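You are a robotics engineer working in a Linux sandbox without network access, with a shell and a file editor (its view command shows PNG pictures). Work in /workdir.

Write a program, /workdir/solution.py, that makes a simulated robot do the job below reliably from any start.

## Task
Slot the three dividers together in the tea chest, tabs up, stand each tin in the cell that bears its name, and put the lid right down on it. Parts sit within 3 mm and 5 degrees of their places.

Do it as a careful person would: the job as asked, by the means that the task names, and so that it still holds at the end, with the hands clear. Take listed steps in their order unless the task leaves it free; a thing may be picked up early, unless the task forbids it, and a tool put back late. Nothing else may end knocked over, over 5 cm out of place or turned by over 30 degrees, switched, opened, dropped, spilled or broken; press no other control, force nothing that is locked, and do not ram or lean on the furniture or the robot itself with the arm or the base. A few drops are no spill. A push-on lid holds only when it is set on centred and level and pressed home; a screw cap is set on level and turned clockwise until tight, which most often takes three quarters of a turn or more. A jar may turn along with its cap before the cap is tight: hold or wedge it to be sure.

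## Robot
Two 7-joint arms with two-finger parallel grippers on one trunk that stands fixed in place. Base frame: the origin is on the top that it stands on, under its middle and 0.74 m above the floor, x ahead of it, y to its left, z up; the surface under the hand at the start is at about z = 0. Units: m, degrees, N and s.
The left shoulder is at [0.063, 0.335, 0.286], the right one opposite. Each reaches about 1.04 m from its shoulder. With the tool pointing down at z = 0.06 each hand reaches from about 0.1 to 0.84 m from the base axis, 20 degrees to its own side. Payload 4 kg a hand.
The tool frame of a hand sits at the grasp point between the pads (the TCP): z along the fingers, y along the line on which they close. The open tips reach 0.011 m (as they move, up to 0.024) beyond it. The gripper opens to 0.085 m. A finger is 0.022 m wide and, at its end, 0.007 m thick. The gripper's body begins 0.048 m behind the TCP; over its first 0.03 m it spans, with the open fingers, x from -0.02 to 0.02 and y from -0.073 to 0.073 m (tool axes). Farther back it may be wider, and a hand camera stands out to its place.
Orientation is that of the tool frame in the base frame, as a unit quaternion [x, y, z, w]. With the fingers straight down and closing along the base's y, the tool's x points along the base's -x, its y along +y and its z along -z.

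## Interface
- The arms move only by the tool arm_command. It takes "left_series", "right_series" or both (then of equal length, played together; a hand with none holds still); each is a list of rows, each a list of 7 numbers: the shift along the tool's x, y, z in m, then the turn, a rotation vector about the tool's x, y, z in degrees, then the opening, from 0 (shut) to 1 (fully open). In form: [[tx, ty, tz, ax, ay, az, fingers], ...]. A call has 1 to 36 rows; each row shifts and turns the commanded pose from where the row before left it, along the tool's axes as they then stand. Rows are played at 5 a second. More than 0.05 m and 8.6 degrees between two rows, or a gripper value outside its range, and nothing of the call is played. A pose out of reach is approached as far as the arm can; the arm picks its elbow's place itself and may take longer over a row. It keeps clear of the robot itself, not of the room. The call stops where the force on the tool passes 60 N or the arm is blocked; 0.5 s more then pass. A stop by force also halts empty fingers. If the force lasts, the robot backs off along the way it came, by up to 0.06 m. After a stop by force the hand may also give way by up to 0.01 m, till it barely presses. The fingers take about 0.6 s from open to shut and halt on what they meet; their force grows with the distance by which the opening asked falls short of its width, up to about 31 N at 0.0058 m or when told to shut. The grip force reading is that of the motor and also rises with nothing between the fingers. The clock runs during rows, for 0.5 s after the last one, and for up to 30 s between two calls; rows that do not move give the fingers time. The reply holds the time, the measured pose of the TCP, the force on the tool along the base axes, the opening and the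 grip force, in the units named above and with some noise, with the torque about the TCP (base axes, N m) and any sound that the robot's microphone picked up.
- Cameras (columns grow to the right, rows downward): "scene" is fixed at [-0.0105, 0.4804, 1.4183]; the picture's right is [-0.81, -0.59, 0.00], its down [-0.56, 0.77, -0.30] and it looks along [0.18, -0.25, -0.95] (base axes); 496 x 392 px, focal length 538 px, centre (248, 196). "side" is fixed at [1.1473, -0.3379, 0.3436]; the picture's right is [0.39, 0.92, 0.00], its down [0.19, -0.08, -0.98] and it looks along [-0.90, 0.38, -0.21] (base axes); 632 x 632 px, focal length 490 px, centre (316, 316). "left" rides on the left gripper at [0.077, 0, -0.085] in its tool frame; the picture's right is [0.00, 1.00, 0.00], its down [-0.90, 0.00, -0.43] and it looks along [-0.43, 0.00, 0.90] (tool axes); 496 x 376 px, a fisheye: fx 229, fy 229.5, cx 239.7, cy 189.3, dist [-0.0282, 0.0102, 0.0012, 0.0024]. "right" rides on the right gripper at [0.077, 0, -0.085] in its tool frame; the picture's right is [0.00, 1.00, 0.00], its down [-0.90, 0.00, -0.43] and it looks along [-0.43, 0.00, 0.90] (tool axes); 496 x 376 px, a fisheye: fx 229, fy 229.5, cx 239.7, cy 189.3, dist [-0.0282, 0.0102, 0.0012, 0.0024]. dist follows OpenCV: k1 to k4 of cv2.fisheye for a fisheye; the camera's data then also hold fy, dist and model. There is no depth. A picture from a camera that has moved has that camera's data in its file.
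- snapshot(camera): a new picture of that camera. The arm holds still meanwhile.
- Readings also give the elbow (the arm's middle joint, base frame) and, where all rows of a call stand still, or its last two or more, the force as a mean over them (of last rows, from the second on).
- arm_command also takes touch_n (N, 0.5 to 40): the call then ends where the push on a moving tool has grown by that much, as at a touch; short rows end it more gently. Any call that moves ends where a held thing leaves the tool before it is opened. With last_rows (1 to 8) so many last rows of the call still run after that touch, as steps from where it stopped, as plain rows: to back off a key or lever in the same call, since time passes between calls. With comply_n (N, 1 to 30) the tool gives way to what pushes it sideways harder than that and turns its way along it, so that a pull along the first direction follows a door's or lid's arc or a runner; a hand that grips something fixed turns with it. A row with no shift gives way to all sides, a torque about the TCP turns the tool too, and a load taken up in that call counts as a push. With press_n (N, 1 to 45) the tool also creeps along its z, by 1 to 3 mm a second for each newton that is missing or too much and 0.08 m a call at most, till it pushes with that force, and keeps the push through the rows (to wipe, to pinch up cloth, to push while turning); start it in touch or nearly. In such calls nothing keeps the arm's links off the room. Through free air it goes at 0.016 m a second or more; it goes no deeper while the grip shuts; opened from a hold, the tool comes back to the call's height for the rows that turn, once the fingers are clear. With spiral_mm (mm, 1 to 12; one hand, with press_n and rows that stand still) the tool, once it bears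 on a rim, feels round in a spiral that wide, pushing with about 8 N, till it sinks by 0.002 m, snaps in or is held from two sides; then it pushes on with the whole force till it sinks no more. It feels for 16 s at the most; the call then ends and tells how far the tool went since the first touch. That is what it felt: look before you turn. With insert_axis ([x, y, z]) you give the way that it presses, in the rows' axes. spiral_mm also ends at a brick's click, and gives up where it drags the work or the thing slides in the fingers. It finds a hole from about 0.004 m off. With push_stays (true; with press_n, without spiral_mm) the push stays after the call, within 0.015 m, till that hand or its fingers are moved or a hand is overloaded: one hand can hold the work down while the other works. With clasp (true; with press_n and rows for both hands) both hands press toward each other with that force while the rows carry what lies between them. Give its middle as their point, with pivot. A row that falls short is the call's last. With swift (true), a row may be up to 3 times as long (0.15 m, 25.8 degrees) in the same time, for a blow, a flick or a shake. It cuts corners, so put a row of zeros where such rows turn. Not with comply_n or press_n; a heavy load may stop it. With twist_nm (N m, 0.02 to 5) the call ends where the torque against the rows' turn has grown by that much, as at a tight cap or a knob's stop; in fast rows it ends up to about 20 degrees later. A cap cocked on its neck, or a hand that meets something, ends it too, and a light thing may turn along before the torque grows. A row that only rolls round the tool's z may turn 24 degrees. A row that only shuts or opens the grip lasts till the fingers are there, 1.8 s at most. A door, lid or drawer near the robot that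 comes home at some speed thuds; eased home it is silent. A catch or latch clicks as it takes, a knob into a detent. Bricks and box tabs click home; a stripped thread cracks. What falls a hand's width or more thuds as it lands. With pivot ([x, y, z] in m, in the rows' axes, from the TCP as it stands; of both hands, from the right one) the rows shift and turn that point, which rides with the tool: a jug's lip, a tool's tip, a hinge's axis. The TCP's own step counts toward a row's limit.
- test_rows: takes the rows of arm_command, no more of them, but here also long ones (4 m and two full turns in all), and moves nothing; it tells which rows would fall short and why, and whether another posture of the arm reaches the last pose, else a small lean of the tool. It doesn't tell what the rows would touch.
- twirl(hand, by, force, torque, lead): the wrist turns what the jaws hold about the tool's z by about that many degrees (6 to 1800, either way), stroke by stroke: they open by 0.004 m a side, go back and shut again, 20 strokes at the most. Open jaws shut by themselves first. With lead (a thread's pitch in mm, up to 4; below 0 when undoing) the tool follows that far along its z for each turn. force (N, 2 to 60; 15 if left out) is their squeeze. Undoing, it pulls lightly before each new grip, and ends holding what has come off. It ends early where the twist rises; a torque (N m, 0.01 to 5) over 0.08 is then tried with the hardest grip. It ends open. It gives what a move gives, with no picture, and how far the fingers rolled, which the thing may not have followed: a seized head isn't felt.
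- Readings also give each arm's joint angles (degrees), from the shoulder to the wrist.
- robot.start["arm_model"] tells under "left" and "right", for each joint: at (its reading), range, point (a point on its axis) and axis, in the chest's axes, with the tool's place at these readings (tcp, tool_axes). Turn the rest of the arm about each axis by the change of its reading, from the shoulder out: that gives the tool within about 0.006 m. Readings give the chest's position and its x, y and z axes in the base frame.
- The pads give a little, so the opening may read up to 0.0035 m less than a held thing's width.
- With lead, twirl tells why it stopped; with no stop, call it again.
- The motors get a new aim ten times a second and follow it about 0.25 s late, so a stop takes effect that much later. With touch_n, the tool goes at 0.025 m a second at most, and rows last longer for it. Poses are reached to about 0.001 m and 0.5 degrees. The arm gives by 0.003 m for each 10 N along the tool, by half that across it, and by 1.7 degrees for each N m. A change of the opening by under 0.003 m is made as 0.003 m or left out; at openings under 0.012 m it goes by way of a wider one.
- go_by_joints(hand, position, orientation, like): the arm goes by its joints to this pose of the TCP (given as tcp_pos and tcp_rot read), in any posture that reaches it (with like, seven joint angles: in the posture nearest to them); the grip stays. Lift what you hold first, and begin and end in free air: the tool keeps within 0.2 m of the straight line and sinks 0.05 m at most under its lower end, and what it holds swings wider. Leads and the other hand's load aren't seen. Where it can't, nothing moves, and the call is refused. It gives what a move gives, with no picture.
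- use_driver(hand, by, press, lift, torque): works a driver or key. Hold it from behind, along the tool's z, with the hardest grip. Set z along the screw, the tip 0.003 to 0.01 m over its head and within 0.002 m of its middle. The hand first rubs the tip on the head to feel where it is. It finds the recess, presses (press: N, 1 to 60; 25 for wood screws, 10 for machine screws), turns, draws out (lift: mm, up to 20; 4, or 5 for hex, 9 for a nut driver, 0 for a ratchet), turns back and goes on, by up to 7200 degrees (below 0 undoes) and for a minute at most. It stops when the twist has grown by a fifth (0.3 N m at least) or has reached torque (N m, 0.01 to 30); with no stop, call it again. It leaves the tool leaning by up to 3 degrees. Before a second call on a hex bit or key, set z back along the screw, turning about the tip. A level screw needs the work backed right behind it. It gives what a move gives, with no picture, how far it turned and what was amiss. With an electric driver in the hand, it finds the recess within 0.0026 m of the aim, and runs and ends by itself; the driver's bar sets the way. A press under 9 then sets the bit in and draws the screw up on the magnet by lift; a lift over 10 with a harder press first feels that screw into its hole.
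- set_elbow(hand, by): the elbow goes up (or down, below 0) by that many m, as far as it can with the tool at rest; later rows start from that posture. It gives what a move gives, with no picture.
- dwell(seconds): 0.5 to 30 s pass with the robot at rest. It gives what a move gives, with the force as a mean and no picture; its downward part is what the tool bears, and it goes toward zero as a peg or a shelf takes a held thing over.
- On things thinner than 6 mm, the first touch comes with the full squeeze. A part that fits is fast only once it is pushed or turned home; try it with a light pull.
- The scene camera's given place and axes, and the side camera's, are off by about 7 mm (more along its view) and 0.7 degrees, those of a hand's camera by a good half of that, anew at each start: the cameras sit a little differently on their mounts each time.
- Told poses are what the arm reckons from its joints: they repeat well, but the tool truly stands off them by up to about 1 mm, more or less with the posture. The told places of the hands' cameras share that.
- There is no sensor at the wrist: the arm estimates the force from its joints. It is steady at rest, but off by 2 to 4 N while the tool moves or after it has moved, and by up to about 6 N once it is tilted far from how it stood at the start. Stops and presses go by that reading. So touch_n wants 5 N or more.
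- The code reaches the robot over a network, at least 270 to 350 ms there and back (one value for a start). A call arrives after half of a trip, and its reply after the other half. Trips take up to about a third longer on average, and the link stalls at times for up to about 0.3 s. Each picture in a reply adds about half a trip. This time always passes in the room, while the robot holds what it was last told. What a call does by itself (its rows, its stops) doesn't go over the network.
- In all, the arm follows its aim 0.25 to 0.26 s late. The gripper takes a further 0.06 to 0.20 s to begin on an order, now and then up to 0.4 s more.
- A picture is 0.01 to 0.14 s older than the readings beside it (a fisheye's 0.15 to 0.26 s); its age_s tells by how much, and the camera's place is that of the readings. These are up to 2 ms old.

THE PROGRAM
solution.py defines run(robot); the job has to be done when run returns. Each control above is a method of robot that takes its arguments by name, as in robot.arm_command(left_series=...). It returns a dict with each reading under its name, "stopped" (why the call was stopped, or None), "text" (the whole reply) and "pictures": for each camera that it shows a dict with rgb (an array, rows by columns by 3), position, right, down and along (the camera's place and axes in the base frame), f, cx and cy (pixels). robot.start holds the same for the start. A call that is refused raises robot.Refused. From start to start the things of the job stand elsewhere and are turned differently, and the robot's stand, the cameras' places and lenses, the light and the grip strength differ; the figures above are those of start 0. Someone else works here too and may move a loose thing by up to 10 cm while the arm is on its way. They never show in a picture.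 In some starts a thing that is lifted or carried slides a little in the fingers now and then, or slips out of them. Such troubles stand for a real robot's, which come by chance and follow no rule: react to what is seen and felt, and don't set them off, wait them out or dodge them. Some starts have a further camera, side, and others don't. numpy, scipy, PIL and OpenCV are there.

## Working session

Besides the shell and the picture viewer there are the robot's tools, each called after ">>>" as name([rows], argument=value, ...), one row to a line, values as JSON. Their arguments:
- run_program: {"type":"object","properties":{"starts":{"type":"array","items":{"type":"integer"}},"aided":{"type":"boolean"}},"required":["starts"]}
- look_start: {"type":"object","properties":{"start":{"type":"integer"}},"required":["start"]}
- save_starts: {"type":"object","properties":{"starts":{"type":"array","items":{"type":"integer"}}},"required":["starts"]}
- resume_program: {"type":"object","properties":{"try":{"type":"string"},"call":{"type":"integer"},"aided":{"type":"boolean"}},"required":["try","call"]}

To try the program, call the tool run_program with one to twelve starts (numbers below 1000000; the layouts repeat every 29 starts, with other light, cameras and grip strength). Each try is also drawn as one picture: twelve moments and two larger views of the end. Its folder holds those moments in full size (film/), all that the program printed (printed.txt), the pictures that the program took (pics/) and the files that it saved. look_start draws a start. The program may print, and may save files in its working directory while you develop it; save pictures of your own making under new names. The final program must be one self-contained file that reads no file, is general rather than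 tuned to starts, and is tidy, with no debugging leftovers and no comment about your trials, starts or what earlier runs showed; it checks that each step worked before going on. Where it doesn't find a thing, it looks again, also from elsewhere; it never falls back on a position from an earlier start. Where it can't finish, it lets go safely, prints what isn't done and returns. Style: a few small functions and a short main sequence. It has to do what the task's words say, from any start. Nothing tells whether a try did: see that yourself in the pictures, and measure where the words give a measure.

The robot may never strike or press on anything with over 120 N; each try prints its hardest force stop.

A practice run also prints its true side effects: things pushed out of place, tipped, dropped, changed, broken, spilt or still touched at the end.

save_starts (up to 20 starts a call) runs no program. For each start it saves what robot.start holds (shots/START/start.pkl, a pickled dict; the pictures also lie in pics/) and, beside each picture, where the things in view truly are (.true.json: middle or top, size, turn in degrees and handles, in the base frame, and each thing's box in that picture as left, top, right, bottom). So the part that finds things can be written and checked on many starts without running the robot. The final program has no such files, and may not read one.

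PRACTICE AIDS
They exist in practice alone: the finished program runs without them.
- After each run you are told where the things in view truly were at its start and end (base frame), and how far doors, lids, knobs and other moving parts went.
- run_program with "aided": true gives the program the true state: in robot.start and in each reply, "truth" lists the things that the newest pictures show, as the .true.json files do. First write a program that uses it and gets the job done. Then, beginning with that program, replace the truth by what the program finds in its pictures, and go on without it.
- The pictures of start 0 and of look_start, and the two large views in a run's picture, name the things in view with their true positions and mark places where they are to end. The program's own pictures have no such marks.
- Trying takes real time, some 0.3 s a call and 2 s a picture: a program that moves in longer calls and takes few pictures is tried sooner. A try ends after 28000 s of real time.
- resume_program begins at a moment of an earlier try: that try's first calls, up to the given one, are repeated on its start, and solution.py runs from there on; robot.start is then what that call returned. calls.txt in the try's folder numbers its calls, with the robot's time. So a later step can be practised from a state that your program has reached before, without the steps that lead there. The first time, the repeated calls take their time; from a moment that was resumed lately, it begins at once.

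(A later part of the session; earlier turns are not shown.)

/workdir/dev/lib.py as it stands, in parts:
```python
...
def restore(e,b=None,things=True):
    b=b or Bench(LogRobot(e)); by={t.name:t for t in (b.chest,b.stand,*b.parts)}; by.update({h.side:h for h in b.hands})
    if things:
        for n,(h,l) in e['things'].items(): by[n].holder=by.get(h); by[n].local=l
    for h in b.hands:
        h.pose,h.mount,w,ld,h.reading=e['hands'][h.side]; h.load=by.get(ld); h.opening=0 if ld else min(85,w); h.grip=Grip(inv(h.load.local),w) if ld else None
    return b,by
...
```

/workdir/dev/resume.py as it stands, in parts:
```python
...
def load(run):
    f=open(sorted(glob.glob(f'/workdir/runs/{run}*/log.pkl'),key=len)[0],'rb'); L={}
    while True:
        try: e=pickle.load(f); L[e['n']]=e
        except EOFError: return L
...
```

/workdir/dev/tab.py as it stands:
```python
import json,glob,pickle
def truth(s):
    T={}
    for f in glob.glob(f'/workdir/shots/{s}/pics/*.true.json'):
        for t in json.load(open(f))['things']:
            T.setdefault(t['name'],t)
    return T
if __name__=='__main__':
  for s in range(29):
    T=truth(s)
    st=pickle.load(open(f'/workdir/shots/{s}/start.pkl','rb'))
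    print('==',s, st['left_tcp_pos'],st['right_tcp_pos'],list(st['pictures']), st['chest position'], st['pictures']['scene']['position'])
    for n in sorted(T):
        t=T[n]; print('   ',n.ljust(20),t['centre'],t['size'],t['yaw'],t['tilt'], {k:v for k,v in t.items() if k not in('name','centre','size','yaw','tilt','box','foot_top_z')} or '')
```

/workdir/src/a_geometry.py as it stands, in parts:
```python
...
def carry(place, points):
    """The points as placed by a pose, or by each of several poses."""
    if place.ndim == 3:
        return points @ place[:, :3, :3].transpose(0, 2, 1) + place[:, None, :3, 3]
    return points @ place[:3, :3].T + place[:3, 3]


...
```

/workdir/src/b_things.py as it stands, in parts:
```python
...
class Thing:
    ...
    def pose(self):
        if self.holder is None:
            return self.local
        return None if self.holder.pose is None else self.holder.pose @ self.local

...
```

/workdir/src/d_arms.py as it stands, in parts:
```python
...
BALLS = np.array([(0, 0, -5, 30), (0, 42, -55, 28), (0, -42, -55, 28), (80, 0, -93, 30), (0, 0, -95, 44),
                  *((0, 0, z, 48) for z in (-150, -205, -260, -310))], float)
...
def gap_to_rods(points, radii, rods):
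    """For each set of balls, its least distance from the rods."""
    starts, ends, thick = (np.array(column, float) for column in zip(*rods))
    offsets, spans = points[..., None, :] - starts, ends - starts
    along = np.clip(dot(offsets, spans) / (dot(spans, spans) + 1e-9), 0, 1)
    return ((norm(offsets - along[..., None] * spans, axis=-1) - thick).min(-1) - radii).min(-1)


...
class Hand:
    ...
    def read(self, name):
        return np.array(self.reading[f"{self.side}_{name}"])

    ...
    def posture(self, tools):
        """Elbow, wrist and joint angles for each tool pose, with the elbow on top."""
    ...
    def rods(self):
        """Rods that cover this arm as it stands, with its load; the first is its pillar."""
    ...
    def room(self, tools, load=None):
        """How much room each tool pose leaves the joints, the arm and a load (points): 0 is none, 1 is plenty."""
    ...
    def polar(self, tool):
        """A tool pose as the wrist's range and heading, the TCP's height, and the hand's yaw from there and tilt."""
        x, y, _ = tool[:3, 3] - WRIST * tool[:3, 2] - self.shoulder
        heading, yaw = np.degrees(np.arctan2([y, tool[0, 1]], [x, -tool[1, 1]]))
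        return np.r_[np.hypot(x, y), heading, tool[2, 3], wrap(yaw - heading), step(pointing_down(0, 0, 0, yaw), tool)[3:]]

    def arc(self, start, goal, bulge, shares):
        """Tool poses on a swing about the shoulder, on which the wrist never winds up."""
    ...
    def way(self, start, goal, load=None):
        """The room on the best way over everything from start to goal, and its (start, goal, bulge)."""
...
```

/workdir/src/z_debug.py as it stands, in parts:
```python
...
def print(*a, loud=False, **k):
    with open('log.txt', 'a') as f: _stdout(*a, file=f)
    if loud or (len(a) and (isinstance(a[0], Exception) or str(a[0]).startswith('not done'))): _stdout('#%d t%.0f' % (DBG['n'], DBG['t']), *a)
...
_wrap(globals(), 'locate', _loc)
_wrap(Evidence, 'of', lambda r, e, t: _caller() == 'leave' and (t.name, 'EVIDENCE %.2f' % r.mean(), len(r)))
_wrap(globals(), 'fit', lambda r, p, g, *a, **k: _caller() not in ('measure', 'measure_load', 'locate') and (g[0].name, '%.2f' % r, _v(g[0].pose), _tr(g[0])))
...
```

View /workdir/pics/m.png

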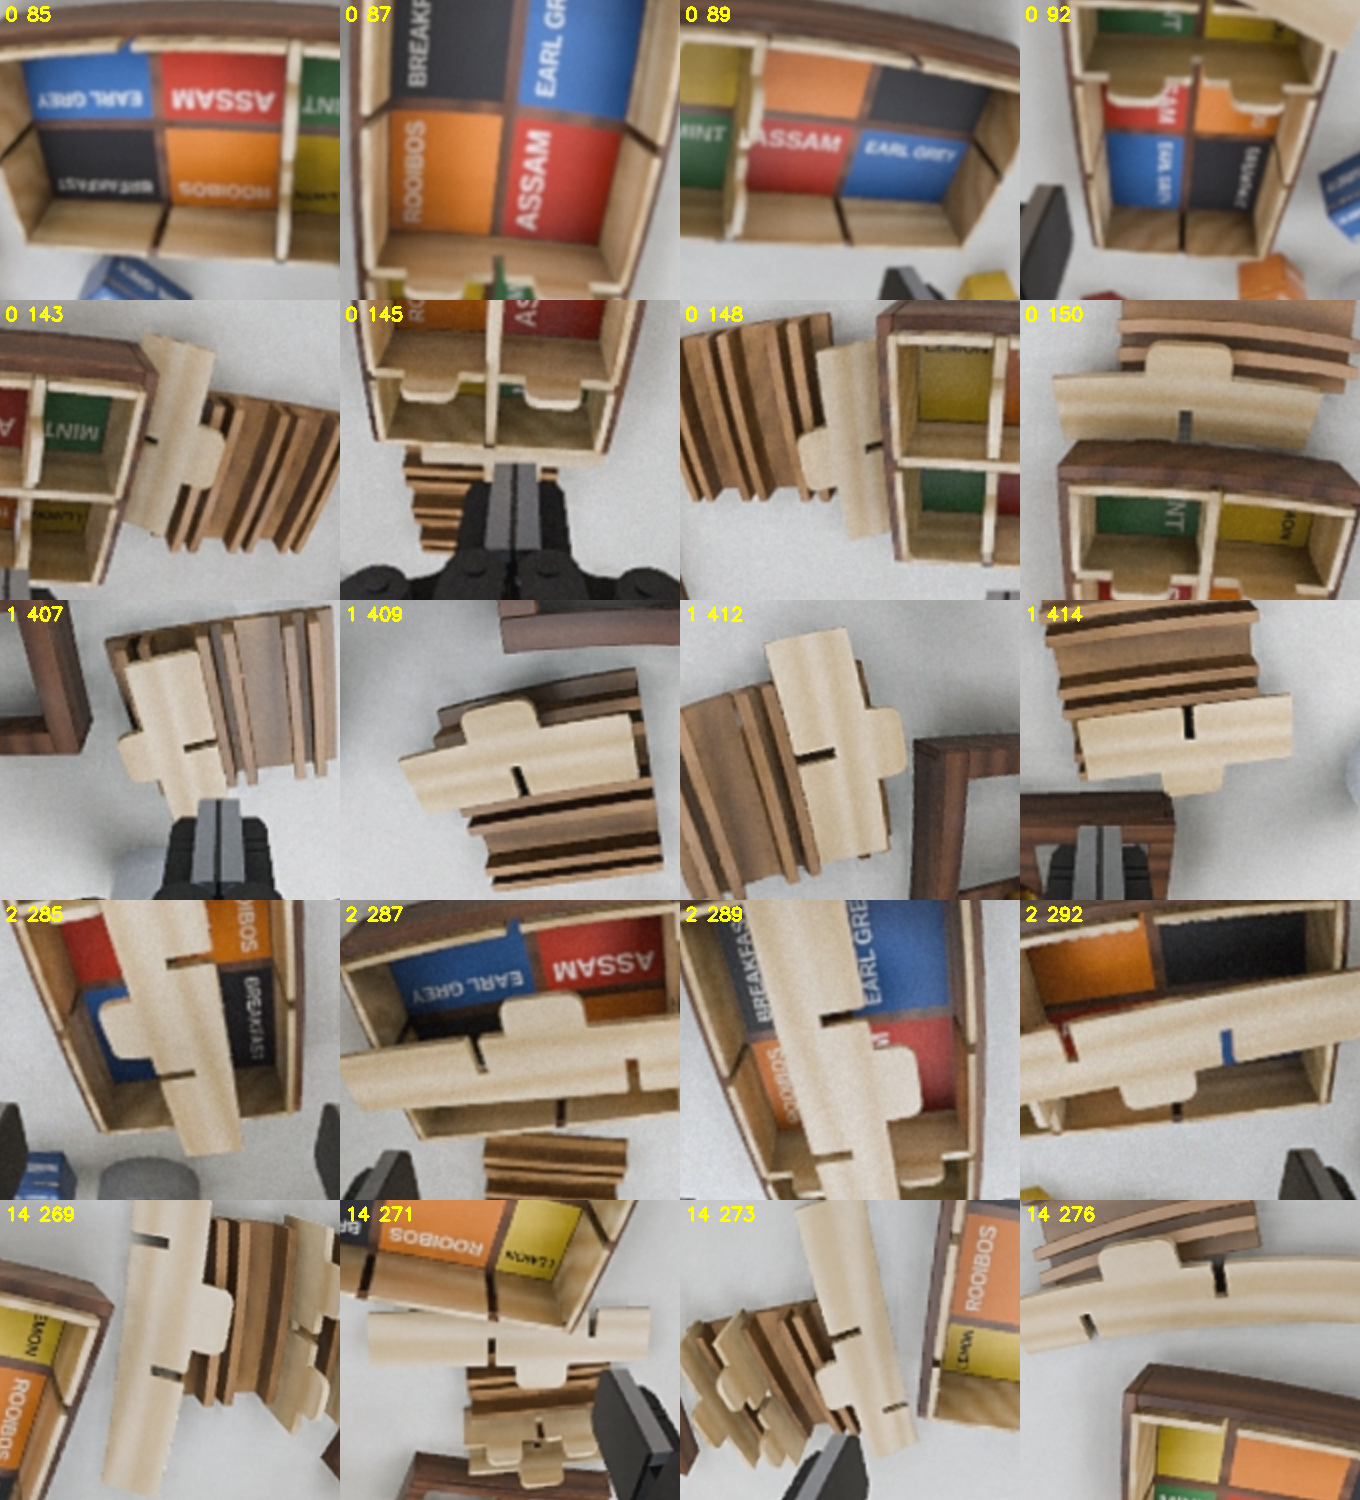

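```bash
cd /workdir; f() { sed -n "/^#$2 /,/^#$3 /p" runs/012_start$1/log.txt | grep -v snap | sed 's/ q \[[^]]*\]//; s/the commanded pose.*//; s/  */ /g' | cut -c1-190; echo; }; f 0 477 483; grep -n "60 N\|force on the tool passed\|blocked" runs/012_start*/log.txt | sed 's/ q \[[^]]*\]//; s/  */ /g' | cut -c1-220; f 2 668 677;  f 1 229 232
```

```text
#477 t1559 L arm 19 [398.1 500.3 270.3] F [-0.1, -0.2, -0.8] w0.0 !! stops so far: 1, the hardest at 60 N
#478 t1561 L arm 2 [398.2 500. 270.1] F [-0.1, -0.2, -0.8] w85.2 !! stops so far: 1, the hardest at 60 N
 TROUBLE in choose_grip there is no room for the hands
 choose_grip assam tin right 62 [593.34 67.51 50.24 83.28 0.13 0.33 0. ] (0.5s)
#479 t1569 R arm 32 [307.6 234.3 103.8] F [-0.3, -0.3, -1.2] w78.0 !! stops so far: 1, the hardest at 60 N
#480 t1571 R arm 4 [307. 234. 84.2] F [-0.8, 0.2, -0.6] w78.0 !! stops so far: 1, the hardest at 60 N
#481 t1574 R arm 12 [306.7 233.2 62.1] F [-2.5, 0.0, -0.8] w78.4 {'touch_n': 8} !! stops so far: 1, the hardest at 60 N stopped in row 10 (right hand): the force on the tool changed by as mu
#482 t1576 R arm 8 [307.8 234.9 117. ] F [-1.4, 0.3, -2.1] w78.0 !! stops so far: 1, the hardest at 60 N
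 TROUBLE in pick_up the assam tin was missed by the fingers
the assam tin was missed by the fingers
#483 t1583 R arm 31 [ 396.3 -482.5 289.8] F [-0.1, 0.7, -2.3] w78.0 !! stops so far: 1, the hardest at 60 N

runs/012_start0/log.txt:655:#452 t1483 L arm 20 [320. 38.1 152.1] F [-1.4, 0.2, -3.6] w24.8 !! stops so far: 1, the hardest at 60 N stopped in row 5 (right hand): the force on the tool passed its limit at 60 N (the readi
runs/012_start0/log.txt:656:#453 t1485 L arm 8 [318.1 37.3 200.5] F [-1.6, 1.0, -3.0] w24.8 !! stops so far: 1, the hardest at 60 N
runs/012_start0/log.txt:657:#454 t1489 L go_ 0 [399.8 499.3 270.2] F [0.4, -0.5, -0.9] w24.8 !! stops so far: 1, the hardest at 60 N
runs/012_start0/log.txt:658:#455 t1491 L arm 2 [399.8 499.5 270.4] F [0.6, 0.1, -0.7] w85.2 !! stops so far: 1, the hardest at 60 N
runs/012_start0/log.txt:659:#456 t1495 R arm 17 [ 397.1 -481.8 292.3] F [-0.1, 1.5, -2.1] w85.2 !! stops so far: 1, the hardest at 60 N
runs/012_start0/log.txt:661:#457 t1504 L arm 14 [364.2 367.2 126.7] F [-1.9, 0.5, -0.2] w32.4 !! stops so far: 1, the hardest at 60 N
runs/012_start0/log.txt:664:#459 t1506 L arm 4 [364.7 367.5 106.3] F [-1.8, -0.2, 0.3] w32.4 !! stops so far: 1, the hardest at 60 N
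runs/012_start0/log.txt:665:#460 t1509 L arm 12 [364.5 367.1 71. ] F [-0.7, -0.1, 0.6] w32.4 {'touch_n': 8} !! stops so far: 1, the hardest at 60 N
runs/012_start0/log.txt:666:#461 t1511 L arm 2 [364.7 367.1 71.2] F [-0.7, -0.3, 0.9] w16.0 !! stops so far: 1, the hardest at 60 N
runs/012_start0/log.txt:669:#463 t1514 L arm 7 [364.3 367.2 116.2] F [-0.9, 0.8, -0.2] w16.0 !! stops so far: 1, the hardest at 60 N
runs/012_start0/log.txt:671:#464 t1517 L arm 12 [375.2 201.2 171.8] F [0.8, -0.2, -1.3] w16.0 !! stops so far: 1, the hardest at 60 N
runs/012_start0/log.txt:672:#465 t1520 L arm 11 [375.7 201.2 172.5] F [-4.4, 2.1, -3.4] w16.0 !! stops so far: 1, the hardest at 60 N
runs/012_start0/log.txt:674:#466 t1522 L arm 3 [375.7 201.3 172.5] F [-4.3, 2.0, -2.8] w30.4 !! stops so far: 1, the hardest at 60 N
runs/012_start0/log.txt:675:#467 t1524 L arm 3 [375.7 201.3 172.5] F [-4.2, 2.0, -2.8] w0.0 !! stops so far: 1, the hardest at 60 N
runs/012_start0/log.txt:678:#468 t1527 L arm 11 [351.5 199.7 171.7] F [-1.9, 0.9, -0.9] w0.0 !! stops so far: 1, the hardest at 60 N
runs/012_start0/log.txt:680:#470 t1532 L arm 15 [319.8 229.4 171.6] F [-2.5, -0.5, 0.3] w0.0 !! stops so far: 1, the hardest at 60 N
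runs/012_start0/log.txt:682:#472 t1540 L arm 36 [291.7 212. 171.9] F [1.2, -0.4, 0.9] w0.0 !! stops so far: 1, the hardest at 60 N
runs/012_start0/log.txt:683:#473 t1542 L arm 3 [289.2 200. 171.6] F [-0.7, -0.1, 2.4] w0.0 !! stops so far: 1, the hardest at 60 N
runs/012_start0/log.txt:685:#475 t1546 L arm 16 [319.4 168.3 172. ] F [0.4, 1.5, -0.4] w0.0 !! stops so far: 1, the hardest at 60 N
runs/012_start0/log.txt:688:#477 t1559 L arm 19 [398.1 500.3 270.3] F [-0.1, -0.2, -0.8] w0.0 !! stops so far: 1, the hardest at 60 N
runs/012_start0/log.txt:689:#478 t1561 L arm 2 [398.2 500. 270.1] F [-0.1, -0.2, -0.8] w85.2 !! stops so far: 1, the hardest at 60 N
runs/012_start0/log.txt:692:#479 t1569 R arm 32 [307.6 234.3 103.8] F [-0.3, -0.3, -1.2] w78.0 !! stops so far: 1, the hardest at 60 N
runs/012_start0/log.txt:693:#480 t1571 R arm 4 [307. 234. 84.2] F [-0.8, 0.2, -0.6] w78.0 !! stops so far: 1, the hardest at 60 N
runs/012_start0/log.txt:694:#481 t1574 R arm 12 [306.7 233.2 62.1] F [-2.5, 0.0, -0.8] w78.4 {'touch_n': 8} !! stops so far: 1, the hardest at 60 N stopped in row 10 (right hand): the force on the tool changed by as much
runs/012_start0/log.txt:695:#482 t1576 R arm 8 [307.8 234.9 117. ] F [-1.4, 0.3, -2.1] w78.0 !! stops so far: 1, the hardest at 60 N
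runs/012_start0/log.txt:698:#483 t1583 R arm 31 [ 396.3 -482.5 289.8] F [-0.1, 0.7, -2.3] w78.0 !! stops so far: 1, the hardest at 60 N
runs/012_start0/log.txt:699:#484 t1585 R arm 2 [ 396.5 -482.4 289.6] F [-0.2, 0.7, -2.3] w85.2 !! stops so far: 1, the hardest at 60 N
runs/012_start0/log.txt:700:#485 t1588 L arm 12 [332.7 208.2 172. ] F [-0.9, 2.3, -0.2] w85.2 !! stops so far: 1, the hardest at 60 N
runs/012_start0/log.txt:702:#487 t1592 L arm 15 [301.8 239.4 171.5] F [-0.5, -0.9, 0.9] w85.2 !! stops so far: 1, the hardest at 60 N
runs/012_start0/log.txt:704:#489 t1601 L arm 36 [272.1 227.7 171.1] F [-1.1, 0.8, 0.5] w85.2 !! stops so far: 1, the hardest at 60 N
runs/012_start0/log.txt:705:#490 t1603 L arm 6 [266.7 183.1 171.2] F [0.7, 0.6, 0.4] w85.2 !! stops so far: 1, the hardest at 60 N
runs/012_start0/log.txt:707:#492 t1608 L arm 18 [300.5 178. 172.9] F [-0.7, -0.1, -0.2] w85.2 !! stops so far: 1, the hardest at 60 N
runs/012_start0/log.txt:710:#494 t1621 L arm 19 [399.2 500.4 270.3] F [-0.3, -1.1, -0.3] w85.2 !! stops so far: 1, the hardest at 60 N
runs/012_start0/log.txt:713:#495 t1629 R arm 32 [306.8 233.1 102.4] F [-1.8, 0.8, -0.1] w78.0 !! stops so far: 1, the hardest at 60 N
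runs/012_start0/log.txt:714:#496 t1631 R arm 4 [306.6 232.8 82.4] F [-1.5, -0.1, -1.3] w78.0 !! stops so far: 1, the hardest at 60 N
runs/012_start0/log.txt:715:#497 t1633 R arm 12 [306.7 232.6 62.7] F [-0.4, 0.9, 0.7] w78.0 {'touch_n': 8} !! stops so far: 1, the hardest at 60 N stopped in row 9 (right hand): the force on the tool changed by as much a
runs/012_start0/log.txt:716:#498 t1636 R arm 8 [307.3 233.5 117.8] F [-1.7, -0.4, -3.2] w78.0 !! stops so far: 1, the hardest at 60 N
runs/012_start0/log.txt:719:#499 t1643 R arm 31 [ 396.4 -483.4 289.4] F [-0.9, -0.9, -1.0] w78.0 !! stops so far: 1, the hardest at 60 N
runs/012_start0/log.txt:720:#500 t1644 R arm 2 [ 396.7 -483.2 289.2] F [-1.0, -0.9, -1.0] w85.2 !! stops so far: 1, the hardest at 60 N
runs/012_start0/log.txt:721:#501 t1648 L arm 12 [331.6 208.7 172.1] F [-1.7, 1.3, 0.2] w85.2 !! stops so far: 1, the hardest at 60 N
runs/012_start0/log.txt:723:#503 t1652 L arm 16 [301.9 239.9 171.7] F [-0.9, -0.9, 0.7] w85.2 !! stops so far: 1, the hardest at 60 N
runs/012_start0/log.txt:725:#505 t1661 L arm 36 [272. 228.1 171.6] F [-0.6, 0.8, 0.0] w85.2 !! stops so far: 1, the hardest at 60 N
runs/012_start0/log.txt:726:#506 t1663 L arm 6 [266.6 183.9 171. ] F [0.7, 0.1, 0.7] w85.2 !! stops so far: 1, the hardest at 60 N
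runs/012_start0/log.txt:728:#508 t1668 L arm 18 [301. 177.9 172.6] F [-1.5, 1.4, -0.1] w85.2 !! stops so far: 1, the hardest at 60 N
runs/012_start0/log.txt:731:#510 t1680 L arm 19 [399.7 500.5 270.3] F [-1.4, 0.9, -1.3] w85.2 !! stops so far: 1, the hardest at 60 N
runs/012_start0/log.txt:732:#511 t1683 L go_ 0 [400.4 500.6 269.9] F [-0.3, 1.1, -0.5] w85.2 !! stops so far: 1, the hardest at 60 N
runs/012_start0/log.txt:735:#512 t1691 R arm 34 [289.1 244. 100.2] F [-1.7, 0.5, -0.6] w78.0 !! stops so far: 1, the hardest at 60 N
runs/012_start0/log.txt:736:#513 t1693 R arm 4 [293. 241.2 80.6] F [-3.4, 0.7, -1.4] w78.0 !! stops so far: 1, the hardest at 60 N
runs/012_start0/log.txt:737:#514 t1695 R arm 12 [297.1 238.8 64.7] F [-2.4, 0.3, -0.9] w78.0 {'touch_n': 8} !! stops so far: 1, the hardest at 60 N stopped in row 8 (right hand): the force on the tool changed by as much 
runs/012_start0/log.txt:738:#515 t1698 R arm 8 [285.2 247.3 117.9] F [-0.8, 0.2, -1.9] w78.0 !! stops so far: 1, the hardest at 60 N
runs/012_start0/log.txt:742:#516 t1705 R arm 33 [ 395.6 -483.8 288.6] F [-0.5, 0.7, -1.4] w78.0 !! stops so far: 1, the hardest at 60 N
runs/012_start0/log.txt:743:#517 t1707 R arm 2 [ 395.8 -483.6 288.4] F [-0.5, 0.7, -1.4] w84.8 !! stops so far: 1, the hardest at 60 N
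runs/012_start0/log.txt:745:#518 t1718 R arm 28 [144.4 145.3 126.2] F [-0.8, -0.5, -0.5] w32.4 !! stops so far: 1, the hardest at 60 N
runs/012_start0/log.txt:748:#520 t1720 R arm 5 [123.5 123.9 106.7] F [0.0, 0.1, -1.1] w32.4 !! stops so far: 1, the hardest at 60 N
runs/012_start0/log.txt:749:#521 t1724 R arm 12 [123.8 123.9 71.4] F [-3.0, -0.1, -0.9] w32.4 {'touch_n': 8} !! stops so far: 1, the hardest at 60 N
runs/012_start0/log.txt:750:#522 t1726 R arm 2 [123.9 124. 71.6] F [-2.8, 0.1, -0.9] w15.2 !! stops so far: 1, the hardest at 60 N
runs/012_start0/log.txt:753:#524 t1728 R arm 7 [124. 123.9 116.9] F [-0.6, -0.2, -4.3] w15.2 !! stops so far: 1, the hardest at 60 N
runs/012_start0/log.txt:756:#525 t1733 R arm 21 [301.9 117.9 163.8] F [-2.5, 0.7, -1.5] w30.4 !! heard: thud stops so far: 1, the hardest at 60 N
runs/012_start0/log.txt:757:#526 t1735 R arm 3 [301.9 117.9 163.8] F [-2.5, 0.7, -1.5] w0.0 !! stops so far: 1, the hardest at 60 N
runs/012_start0/log.txt:760:#527 t1741 R arm 23 [ 401.4 -499.7 271.4] F [-0.6, 0.8, -1.4] w0.0 !! stops so far: 1, the hardest at 60 N
runs/012_start0/log.txt:761:#528 t1743 R arm 2 [ 401.6 -499.5 271.2] F [-0.6, 0.8, -1.4] w85.2 !! stops so far: 1, the hardest at 60 N
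runs/012_start0/log.txt:762:#529 t1746 L arm 14 [332.9 116.9 170.9] F [-1.6, 1.5, -1.0] w85.2 !! stops so far: 1, the hardest at 60 N
runs/012_start0/log.txt:764:#531 t1751 L arm 16 [301.1 149.5 171.6] F [-0.2, -0.8, 1.3] w85.2 !! stops so far: 1, the hardest at 60 N
runs/012_start0/log.txt:766:#533 t1760 L arm 36 [274. 130.6 172.8] F [1.7, -0.6, 0.5] w85.2 !! stops so far: 1, the hardest at 60 N
runs/012_start0/log.txt:767:#534 t1762 L arm 3 [270.9 117.9 172.8] F [-0.1, 0.6, 0.6] w85.2 !! stops so far: 1, the hardest at 60 N
runs/012_start0/log.txt:769:#536 t1766 L arm 15 [300.7 86.7 172.7] F [-0.8, 1.8, -0.2] w85.2 !! stops so far: 1, the hardest at 60 N
runs/012_start0/log.txt:772:#538 t1779 L arm 19 [396.6 501.1 268.1] F [-2.0, 0.2, -0.2] w85.2 !! stops so far: 1, the hardest at 60 N
runs/012_start0/log.txt:774:#539 t1792 L arm 15 [302.1 117.4 138.7] F [0.2, 0.8, 0.6] w32.4 !! stops so far: 1, the hardest at 60 N
runs/012_start0/log.txt:775:#540 t1794 L arm 4 [302.5 117.2 118.5] F [-1.3, 0.9, 0.3] w32.4 !! stops so far: 1, the hardest at 60 N
runs/012_start0/log.txt:776:#541 t1797 L arm 12 [303. 118.4 83.5] F [-0.7, 0.7, 0.5] w32.4 {'touch_n': 8} !! stops so far: 1, the hardest at 60 N
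runs/012_start0/log.txt:777:#542 t1798 L arm 2 [303.1 118.3 83.7] F [-1.2, 0.7, 0.8] w16.0 !! stops so far: 1, the hardest at 60 N
runs/012_start0/log.txt:780:#544 t1801 L arm 7 [303.3 117.9 128.5] F [-1.1, 1.9, -1.7] w16.0 !! stops so far: 1, the hardest at 60 N
runs/012_start0/log.txt:782:#545 t1810 L arm 36 [301.7 117.9 163.3] F [-0.4, 1.7, 0.2] w16.0 !! stops so far: 1, the hardest at 60 N
runs/012_start0/log.txt:785:#547 t1815 R arm 16 [398.1 -38.3 178.2] F [-1.4, 0.6, -0.6] w85.2 !! stops so far: 1, the hardest at 60 N
runs/012_start0/log.txt:789:#549 t1824 L arm 36 [302. 115.5 83.6] F [0.5, 2.1, 2.6] w16.0 {'touch_n': 6} !! stops so far: 1, the hardest at 60 N stopped in row 35 (left hand): the force on the tool changed by as much as 
runs/012_start0/log.txt:792:#550 t1826 L arm 2 [301. 115. 83.5] F [-0.6, 2.3, 1.8] w24.8 !! stops so far: 1, the hardest at 60 N
runs/012_start0/log.txt:793:#551 t1828 L arm 8 [301.6 115.4 139. ] F [-1.7, 0.8, -0.6] w24.8 !! stops so far: 1, the hardest at 60 N
runs/012_start0/log.txt:799:#553 t1836 L arm 24 [400.6 500.1 268.9] F [-0.9, 0.3, -0.8] w24.8 !! stops so far: 1, the hardest at 60 N
runs/012_start0/log.txt:800:#554 t1837 L arm 2 [400.6 499.8 268.6] F [0.6, 0.5, -0.3] w85.2 !! stops so far: 1, the hardest at 60 N
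runs/012_start0/log.txt:801:#555 t1841 R arm 16 [ 399.4 -498.2 271. ] F [-0.2, 1.9, -2.2] w85.2 !! stops so far: 1, the hardest at 60 N
runs/012_start0/log.txt:803:#556 t1847 R arm 22 [ 321.8 -331.4 116.9] F [-0.8, -0.2, -0.4] w42.4 !! stops so far: 1, the hardest at 60 N
runs/012_start0/log.txt:806:#558 t1850 R arm 4 [ 322.2 -334.5 97.1] F [-2.5, 1.1, -0.4] w42.4 !! stops so far: 1, the hardest at 60 N
runs/012_start0/log.txt:807:#559 t1853 R arm 12 [ 321.8 -340.4 62.4] F [-2.1, -0.4, -1.0] w42.4 {'touch_n': 8} !! stops so far: 1, the hardest at 60 N
runs/012_start0/log.txt:808:#560 t1854 R arm 2 [ 322.1 -340.3 62.5] F [-2.3, -0.5, -1.2] w24.8 !! stops so far: 1, the hardest at 60 N
runs/012_start0/log.txt:811:#562 t1857 R arm 7 [ 323. -339.8 107.6] F [-0.5, -1.2, -6.3] w24.8 !! stops so far: 1, the hardest at 60 N
runs/012_start0/log.txt:814:#563 t1860 R arm 8 [ 322.1 -340.2 164.6] F [-1.5, -1.5, -4.0] w40.4 !! stops so far: 1, the hardest at 60 N
runs/012_start0/log.txt:815:#564 t1862 R arm 3 [ 322. -340.2 164.4] F [-1.5, -1.4, -4.1] w0.0 !! stops so far: 1, the hardest at 60 N
runs/012_start0/log.txt:818:#565 t1866 R arm 16 [ 354.3 -342.1 170.9] F [-2.3, -1.0, -1.4] w0.0 !! stops so far: 1, the hardest at 60 N
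runs/012_start0/log.txt:820:#567 t1871 R arm 16 [ 321.7 -310.4 172.2] F [-0.8, -1.3, -1.7] w0.0 !! stops so far: 1, the hardest at 60 N
runs/012_start0/log.txt:822:#569 t1879 R arm 36 [ 304.9 -378.1 170.1] F [-1.6, 1.1, -2.5] w0.0 !! stops so far: 1, the hardest at 60 N
runs/012_start0/log.txt:823:#570 t1881 R arm 2 [ 305.5 -380.6 169.9] F [-2.7, 0.7, -2.0] w0.0 !! stops so far: 1, the hardest at 60 N
runs/012_start0/log.txt:825:#572 t1885 R arm 14 [ 321.9 -371.3 172.2] F [-1.4, 1.3, -1.3] w0.0 !! stops so far: 1, the hardest at 60 N
runs/012_start0/log.txt:828:#574 t1900 R arm 12 [ 400.3 -498.2 271. ] F [-3.0, 0.9, -2.3] w0.0 !! stops so far: 1, the hardest at 60 N
runs/012_start0/log.txt:829:#575 t1902 R arm 2 [ 400.3 -498.2 271. ] F [-3.1, 0.9, -2.2] w85.2 !! stops so far: 1, the hardest at 60 N
runs/012_start0/log.txt:831:#576 t1906 R arm 15 [ 321.5 -338.8 115.6] F [-1.5, 0.5, -0.2] w42.4 !! stops so far: 1, the hardest at 60 N
runs/012_start0/log.txt:832:#577 t1908 R arm 4 [ 321.7 -339.1 95.8] F [-1.7, 1.5, 0.4] w42.4 !! stops so far: 1, the hardest at 60 N
runs/012_start0/log.txt:833:#578 t1911 R arm 12 [ 321.4 -339.8 61. ] F [-2.1, 1.0, -0.6] w42.4 {'touch_n': 8} !! stops so far: 1, the hardest at 60 N
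runs/012_start0/log.txt:834:#579 t1912 R arm 2 [ 321.6 -339.7 61.1] F [-2.6, 1.5, -1.0] w24.8 !! stops so far: 1, the hardest at 60 N
runs/012_start0/log.txt:837:#581 t1916 R arm 7 [ 321.3 -339.1 105.8] F [-2.1, 0.3, -3.9] w24.8 !! stops so far: 1, the hardest at 60 N
runs/012_start0/log.txt:839:#582 t1922 R arm 27 [267.9 62.5 138.8] F [-1.6, -0.1, -3.2] w24.8 !! stops so far: 1, the hardest at 60 N
runs/012_start0/log.txt:841:#584 t1928 L arm 23 [357.3 219.1 160.4] F [-1.6, 0.2, 0.4] w85.2 !! stops so far: 1, the hardest at 60 N
runs/012_start0/log.txt:846:#586 t1936 R arm 28 [266.1 61.4 107.3] F [-2.5, -0.6, -3.5] w24.8 {'touch_n': 6} !! stops so far: 1, the hardest at 60 N stopped in row 22 (right hand): the force on the tool changed by as muc
runs/012_start0/log.txt:849:#587 t1939 R arm 10 [266.4 61.9 107. ] F [-3.8, -4.4, 9.3] w24.8 {'press_n': 14} !! stops so far: 1, the hardest at 60 N
runs/012_start0/log.txt:850:#588 t1941 R arm 2 [266.4 62. 107.2] F [-1.9, -0.9, -2.5] w35.2 !! stops so far: 1, the hardest at 60 N
runs/012_start0/log.txt:851:#589 t1943 R arm 8 [266.3 61.2 154.5] F [-1.5, 0.3, -2.0] w35.2 !! stops so far: 1, the hardest at 60 N
runs/012_start0/log.txt:857:#591 t1950 L arm 23 [399. 500.5 271.1] F [-0.3, 1.6, -1.5] w85.2 !! stops so far: 1, the hardest at 60 N
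runs/012_start0/log.txt:858:#592 t1955 R arm 21 [ 402.7 -497.7 270.9] F [-0.9, 1.2, -0.4] w35.2 !! stops so far: 1, the hardest at 60 N
runs/012_start0/log.txt:859:#593 t1957 R arm 2 [ 402.9 -497.5 270.6] F [-1.0, 1.2, -0.3] w85.2 !! stops so far: 1, the hardest at 60 N
runs/012_start1/log.txt:1179:#751 t2326 L arm 18 [442.7 240.3 132.4] F [0.6, -1.5, 4.5] w16.0 !! stops so far: 1, the hardest at 65 N stopped in row 18 (left hand): the force on the tool passed its limit at 65 N (the rea
runs/012_start1/log.txt:1184:#753 t2337 L arm 18 [440.4 238.6 132.5] F [-1.5, -2.3, 5.2] w16.0 !! stops so far: 2, the hardest at 65 N stopped in row 18 (left hand): the force on the tool passed its limit at 65 N (the re
#668 t2270 L arm 19 [399.1 500.3 270.7] F [2.2, -0.3, -0.8] w0.0 
#669 t2271 L arm 2 [399.1 500.1 270.5] F [2.1, -0.4, -0.9] w85.1 
 TROUBLE in choose_grip there is no room for the hands
 choose_grip lemon tin left 50 [355.29 -41.08 45.48 -8.93 0.53 -1.66 -0.01] (0.0s)
#670 t2276 L arm 19 [324. 104.5 100.2] F [1.5, 0.7, 1.7] w66.5 
#671 t2278 L arm 4 [324.7 105. 80.4] F [1.7, 1.0, 1.5] w66.5 
#672 t2281 L arm 12 [324.2 106.1 45.8] F [1.0, 1.6, 1.6] w66.5 {'touch_n': 8} 
#673 t2283 L arm 2 [324.4 106. 46.1] F [0.9, 1.7, 1.5] w50.0 
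 fit lemon tin 0.74 [311.28 122.13 17.34 98.84 -47.01 96.44] true [331. 99.] z0 yaw -141.0 tilt 90 (0.0s)
#675 t2286 L arm 7 [324.2 105.8 90.3] F [0.3, 0.3, -2.3] w50.0 
 pick_up done (6.6s)
#676 t2287 L arm 21 [324. 106.2 135.2] F [0.9, 1.2, -1.2] w17.8 !! stopped in row 5 (left hand): the held thing left the tool; 
 TROUBLE in hand_over the lemon tin slipped out of the fingers
the lemon tin slipped out of the fingers
#677 t2290 L arm 10 [341.2 123. 171.8] F [1.8, 0.8, -0.9] w0.0 

#229 t819 R arm 31 [333. 55.6 130.1] F [-0.6, -2.7, 0.9] w18.8 
#230 t820 R arm 3 [332.4 56.4 131.1] F [-2.3, -1.6, 3.1] w5.2 
row 1 steps farther than a row can; nothing moved
#232 t827 R arm 25 [ 397. -500.6 268.7] F [-0.6, -1.1, 0.5] w4.8 
```

```bash
cd /workdir; grep -h "EVIDENCE" runs/012_start{0,14}/log.txt | sed 's/  */ /g; s/ of //; s/EVIDENCE //; s/(.*//' | paste - - - - ; f() { sed -n "/^#$2 /,/^#$3 /p" runs/012_start$1/log.txt | grep -v snap | sed 's/ q \[[^]]*\]//; s/the commanded pose.*//; s/  */ /g' | cut -c1-170; echo; }; f 0 93 128
```

```text
twin tab divider 2.35 183 	long divider 2.05 489 	lemon tin 1.17 656 	rooibos tin 0.71 1261 
breakfast tin 0.35 1401 	mint tin 1.56 782 	earl grey tin 0.88 1497 	lid 1.38 4588 
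middle tab divider 2.32 145 	lemon tin 1.22 804 	rooibos tin 0.19 1221 	breakfast tin 0.57 1378 
mint tin 0.82 581 	assam tin 0.57 1041 	earl grey tin 0.97 1488 	lid 1.60 4238 
#93 t328 R arm 21 [308.1 -55.2 172.1] F [-2.0, 0.2, -1.9] w85.2 
#95 t333 R arm 16 [264.4 -54.2 171.8] F [0.1, -2.1, -2.5] w85.2 
#97 t336 R arm 9 [ 274.9 -144.2 166.8] F [-1.2, -0.6, -1.3] w85.2 
#99 t344 R arm 33 [306.9 -98. 172.2] F [-1.1, -1.0, -2.6] w85.2 
 locate long divider [2.38 0.63] spot [285.96 -77.61 42.54] centre [285.51 -74.91 38.95] up [0.44 0.82 0.37] x [-0.9 0.39 0.2 ] true [285. -74.] z5 yaw 157.0 tilt 68 (8.8
#101 t358 R arm 15 [ 400.1 -498.6 269.6] F [-0.9, 1.7, -1.6] w85.2 
 TROUBLE in choose_grip there is no room for the hands
 choose_grip long divider left 40 [557.48 -71.72 66.58 43.39 21.83 -12.6 -2.44] (0.1s)
#102 t364 L arm 28 [228.3 -90.9 116.2] F [-0.4, -0.5, 0.5] w56.4 
#103 t366 L arm 4 [227.8 -82. 98.3] F [0.5, 1.2, 0.8] w56.4 
#104 t369 L arm 12 [226.8 -66.7 66.6] F [-1.0, 1.0, -2.2] w56.4 {'touch_n': 8} 
#105 t372 L arm 2 [226.9 -67. 66.7] F [-1.0, 0.9, -2.1] w40.4 
 fit long divider 0.51 [273.53 -97.39 28.13 32.38 88.82 138.83] true [285. -74.] z5 yaw 157.0 tilt 68 (0.1s)
#107 t374 L arm 7 [226.8 -66.6 111.6] F [-2.5, 2.1, -4.6] w40.4 
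 pick_up done (18.0s)
#108 t381 L arm 30 [400.3 499.4 270.4] F [-0.8, -0.8, -0.7] w40.4 
 choose_meeting [513.1 -4.27 230. 144.85 58.09 -15.25 -8.55] [338.29 45.88 238.64 -65.74 30.21 8.76 2.37] (0.9s)
#109 t388 L arm 25 [479.4 39.9 230.7] F [-0.3, -0.7, -0.2] w40.0 
 measure_load long divider 0.62 in hand [ 0.2 -0.53 -1.79 0.31 -1.35 1.12] true [415. 45.] z179 yaw -25.0 tilt 31 (0.4s)
#111 t394 R arm 19 [358.3 -3.8 332. ] F [-1.7, -1.1, -0.6] w29.6 
 fit long divider 0.47 [425.9 57.41 194.83 27.76 -13.97 -24.13] true [415. 45.] z179 yaw -25.0 tilt 31 (0.1s)
#113 t397 R arm 6 [382. 30.8 269.5] F [-2.7, -1.8, 0.0] w29.6 
#114 t400 R arm 12 [393.3 44.5 240. ] F [-1.4, -1.8, -0.2] w29.6 {'touch_n': 8} 
#115 t402 R arm 2 [393.1 44.4 239.8] F [-2.1, -2.6, -0.5] w5.2 
#116 t403 L arm 2 [479.6 40.5 231.1] F [-0.1, 0.6, 2.0] w48.8 
#117 t407 L arm 13 [512.5 129.9 286.3] F [0.4, -0.6, 0.1] w48.8 
#118 t412 L arm 25 [398.4 500.3 271.5] F [1.2, 1.6, -0.4] w48.8 
#119 t414 L arm 2 [398.5 500.4 271.5] F [1.2, 1.6, -0.4] w84.8 
 hand_over done (1.7s)
#120 t420 R arm 23 [265.4 45. 129. ] F [-1.3, -1.1, -1.1] w4.8 
 measure chest 0.94 [266.94 60.04 0.18 0.14 0.03 85.55] true [267. 61.] z0 yaw 86.0 tilt 0 (0.6s)
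#122 t425 L arm 16 [415. 113.8 171.5] F [-1.9, 2.2, -1.1] w84.8 
 measure chest 0.88 [268.79 60.23 -0.22 0.11 0.01 85.91] true [267. 61.] z0 yaw 86.0 tilt 0 (0.7s)
 measure_load long divider 0.84 in hand [-0.29 -0.34 1.21 -0.29 -0.31 -0.17] true [267. 62.] z73 yaw 86.0 tilt 2 (0.9s)
#124 t436 R arm 36 [265.5 44.8 63.9] F [-0.9, -1.2, -2.3] w4.8 {'touch_n': 6} 
#125 t437 R arm 10 [265.7 45. 63.5] F [-1.6, -0.8, -2.4] w4.8 {'touch_n': 6} !! stopped in row 6 (right hand): the force on the tool changed by as much as was asked; 
 is_seated long divider True [ 0.07 -0.19 -0.2 -0.01 0.16 -0. ] true [267. 62.] z10 yaw 86.0 tilt 0 (0.0s)
 set_in done (2.6s)
#126 t439 R arm 2 [265.7 45. 63.4] F [-1.3, -0.6, -2.8] w14.0 
#127 t441 R arm 8 [265.6 44.9 118.6] F [-0.4, 0.6, -4.2] w14.0 
```

```bash
cd /workdir; sed -i "s/ex = \[l for l in r\['text'\].split('\\\\n') if not l.startswith(('t:', /ex = [l for l in r['text'].split('\\\\n') if not l.startswith(('t:', 'stops so far', /" src/z_debug.py; grep -c "stops so far" src/z_debug.py; cat > dev/lg.sh <<'E'
#!/bin/sh
# lg.sh RUN FROM TO [q] : short log
if [ -n "$4" ]; then Q='s/zzz//'; else Q='s/ q \[[^]]*\]//'; fi
sed -n "/^#$2 /,/^#$3 /p" /workdir/runs/$1/log.txt | grep -v snap | sed "$Q"'; s/the commanded pose.*//; s/stops so far.* N//; s/the force on the tool changed by as much as was asked/TOUCH/; s/  */ /g; s/ F \[[^]]*\]//; s/([0-9.]*s)//' | cut -c1-${W:-150}
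E
chmod +x dev/lg.sh; dev/lg.sh 012_start0 443 453 q; python - <<'E'
exec(open('/workdir/dev/lib.py').read())
L=load('012_start0'); k=max(n for n in L if n<452); b,by=restore(L[k]); l,r=b.hands
print(k,'L',l.polar(l.pose),l.read('joint angles'),l.read('elbow')*1e3,l.posture(l.pose[None])[0][0]); print('R',r.pose[:3,3],r.polar(r.pose),r.read('joint angles'),r.read('elbow')*1e3,carry(r.pose,BALLS[-1:,:3]))
room,(s,e,bulge)=l.way(l.pose,l.rest); T=l.arc(s,e,bulge,np.linspace(0,1,17)); print(room,bulge,l.room(T)); print(gap_to_rods(carry(T,BALLS[:,:3]),BALLS[:,3],r.rods()[1:]).round())
E
```

```text
1
#443 t1460 R arm 17 [ 449.1 -112.6 179.4] w85.2 q [ 6 48 -30 71 4 90 42] 
 measure chest 0.85 [266.32 60.32 0.64 0.43 0.17 85.04] true [266. 61.] z0 yaw 85.0 tilt 0 
 measure_load mint tin 0.58 in hand [-3.1 -0.59 2.08 -0.89 3.34 -1.18] true [291. -22.] z91 yaw 84.0 tilt 1 
#445 t1464 L arm 5 [294.7 -28. 165.5] w16.0 q [ 42 55 -38 66 24 102 -15] {'touch_n': 8} 
 measure chest 0.83 [267.2 59.97 -0.24 -0.09 -0.13 85.5 ] true [266. 61.] z0 yaw 85.0 tilt 0 
 measure chest 0.85 [266.16 60.26 0.58 0.45 0.22 85.08] true [266. 61.] z0 yaw 85.0 tilt 0 
 measure_load mint tin 0.60 in hand [-3.28 -1.74 1.6 -1.83 3.48 -0.86] true [291. -22.] z90 yaw 84.0 tilt 2 
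#448 t1475 L arm 36 [296.3 -28.7 84.4] w16.0 q [ 42 61 -35 69 25 94 -15] {'touch_n': 6} !! stopped in row 36 (left hand): TOUCH; 
 is_seated mint tin True [-0.58 -0.83 -0.46 -0.12 -0.35 -0.1 ] true [292. -22.] z10 yaw 85.0 tilt 2 
 set_in done 
#449 t1476 L arm 2 [295.8 -27.7 84.5] w24.8 q [ 42 61 -35 69 25 93 -15] 
#450 t1479 L arm 8 [295.9 -27.5 139.4] w24.8 q [ 42 57 -36 67 23 99 -14] 
 measure chest 0.83 [267.06 60.16 -0.42 -0.17 -0.05 85.49] true [266. 61.] z0 yaw 85.0 tilt 0 
 of mint tin EVIDENCE 1.56 782 
 is_seated mint tin True [-0.58 -0.83 0. 0. 0. -0.1 ] true [292. -23.] z10 yaw 85.0 tilt 0 
 leave done 
#452 t1483 L arm 20 [320. 38.1 152.1] w24.8 q [ 35 51 -35 76 24 96 -14] !! (the readings are from after the stop); 
#453 t1485 L arm 8 [318.1 37.3 200.5] w24.8 q [ 35 48 -35 74 22 102 -13] !! 
451 L [605.4  -58.21 138.76  -4.61  -0.53 -34.72   0.17] [ 41.8  56.8 -36.1  67.   23.3  99.1 -14. ] [325.1 101.8 520. ] [234.25  48.94 546.01]
R [ 448.96 -114.51  178.88] [577.05  20.21 178.88  52.35  29.2   -5.52  -1.44] [  5.8  48.1 -29.5  70.7   4.1  89.9  41.9] [ 370.1 -305.   569. ] [[ 601.76 -130.57  448.13]]
-0.1265512890058946 -60 [ 0.2  -0.13  0.01  0.49  0.63  1.    1.    1.    1.    1.    1.    1.    1.    1.    1.    1.    1.  ]
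[ 30.  14.  20.  45.  52.  78. 113. 151. 192. 232. 263. 291. 322. 354. 388. 424. 461.]
```

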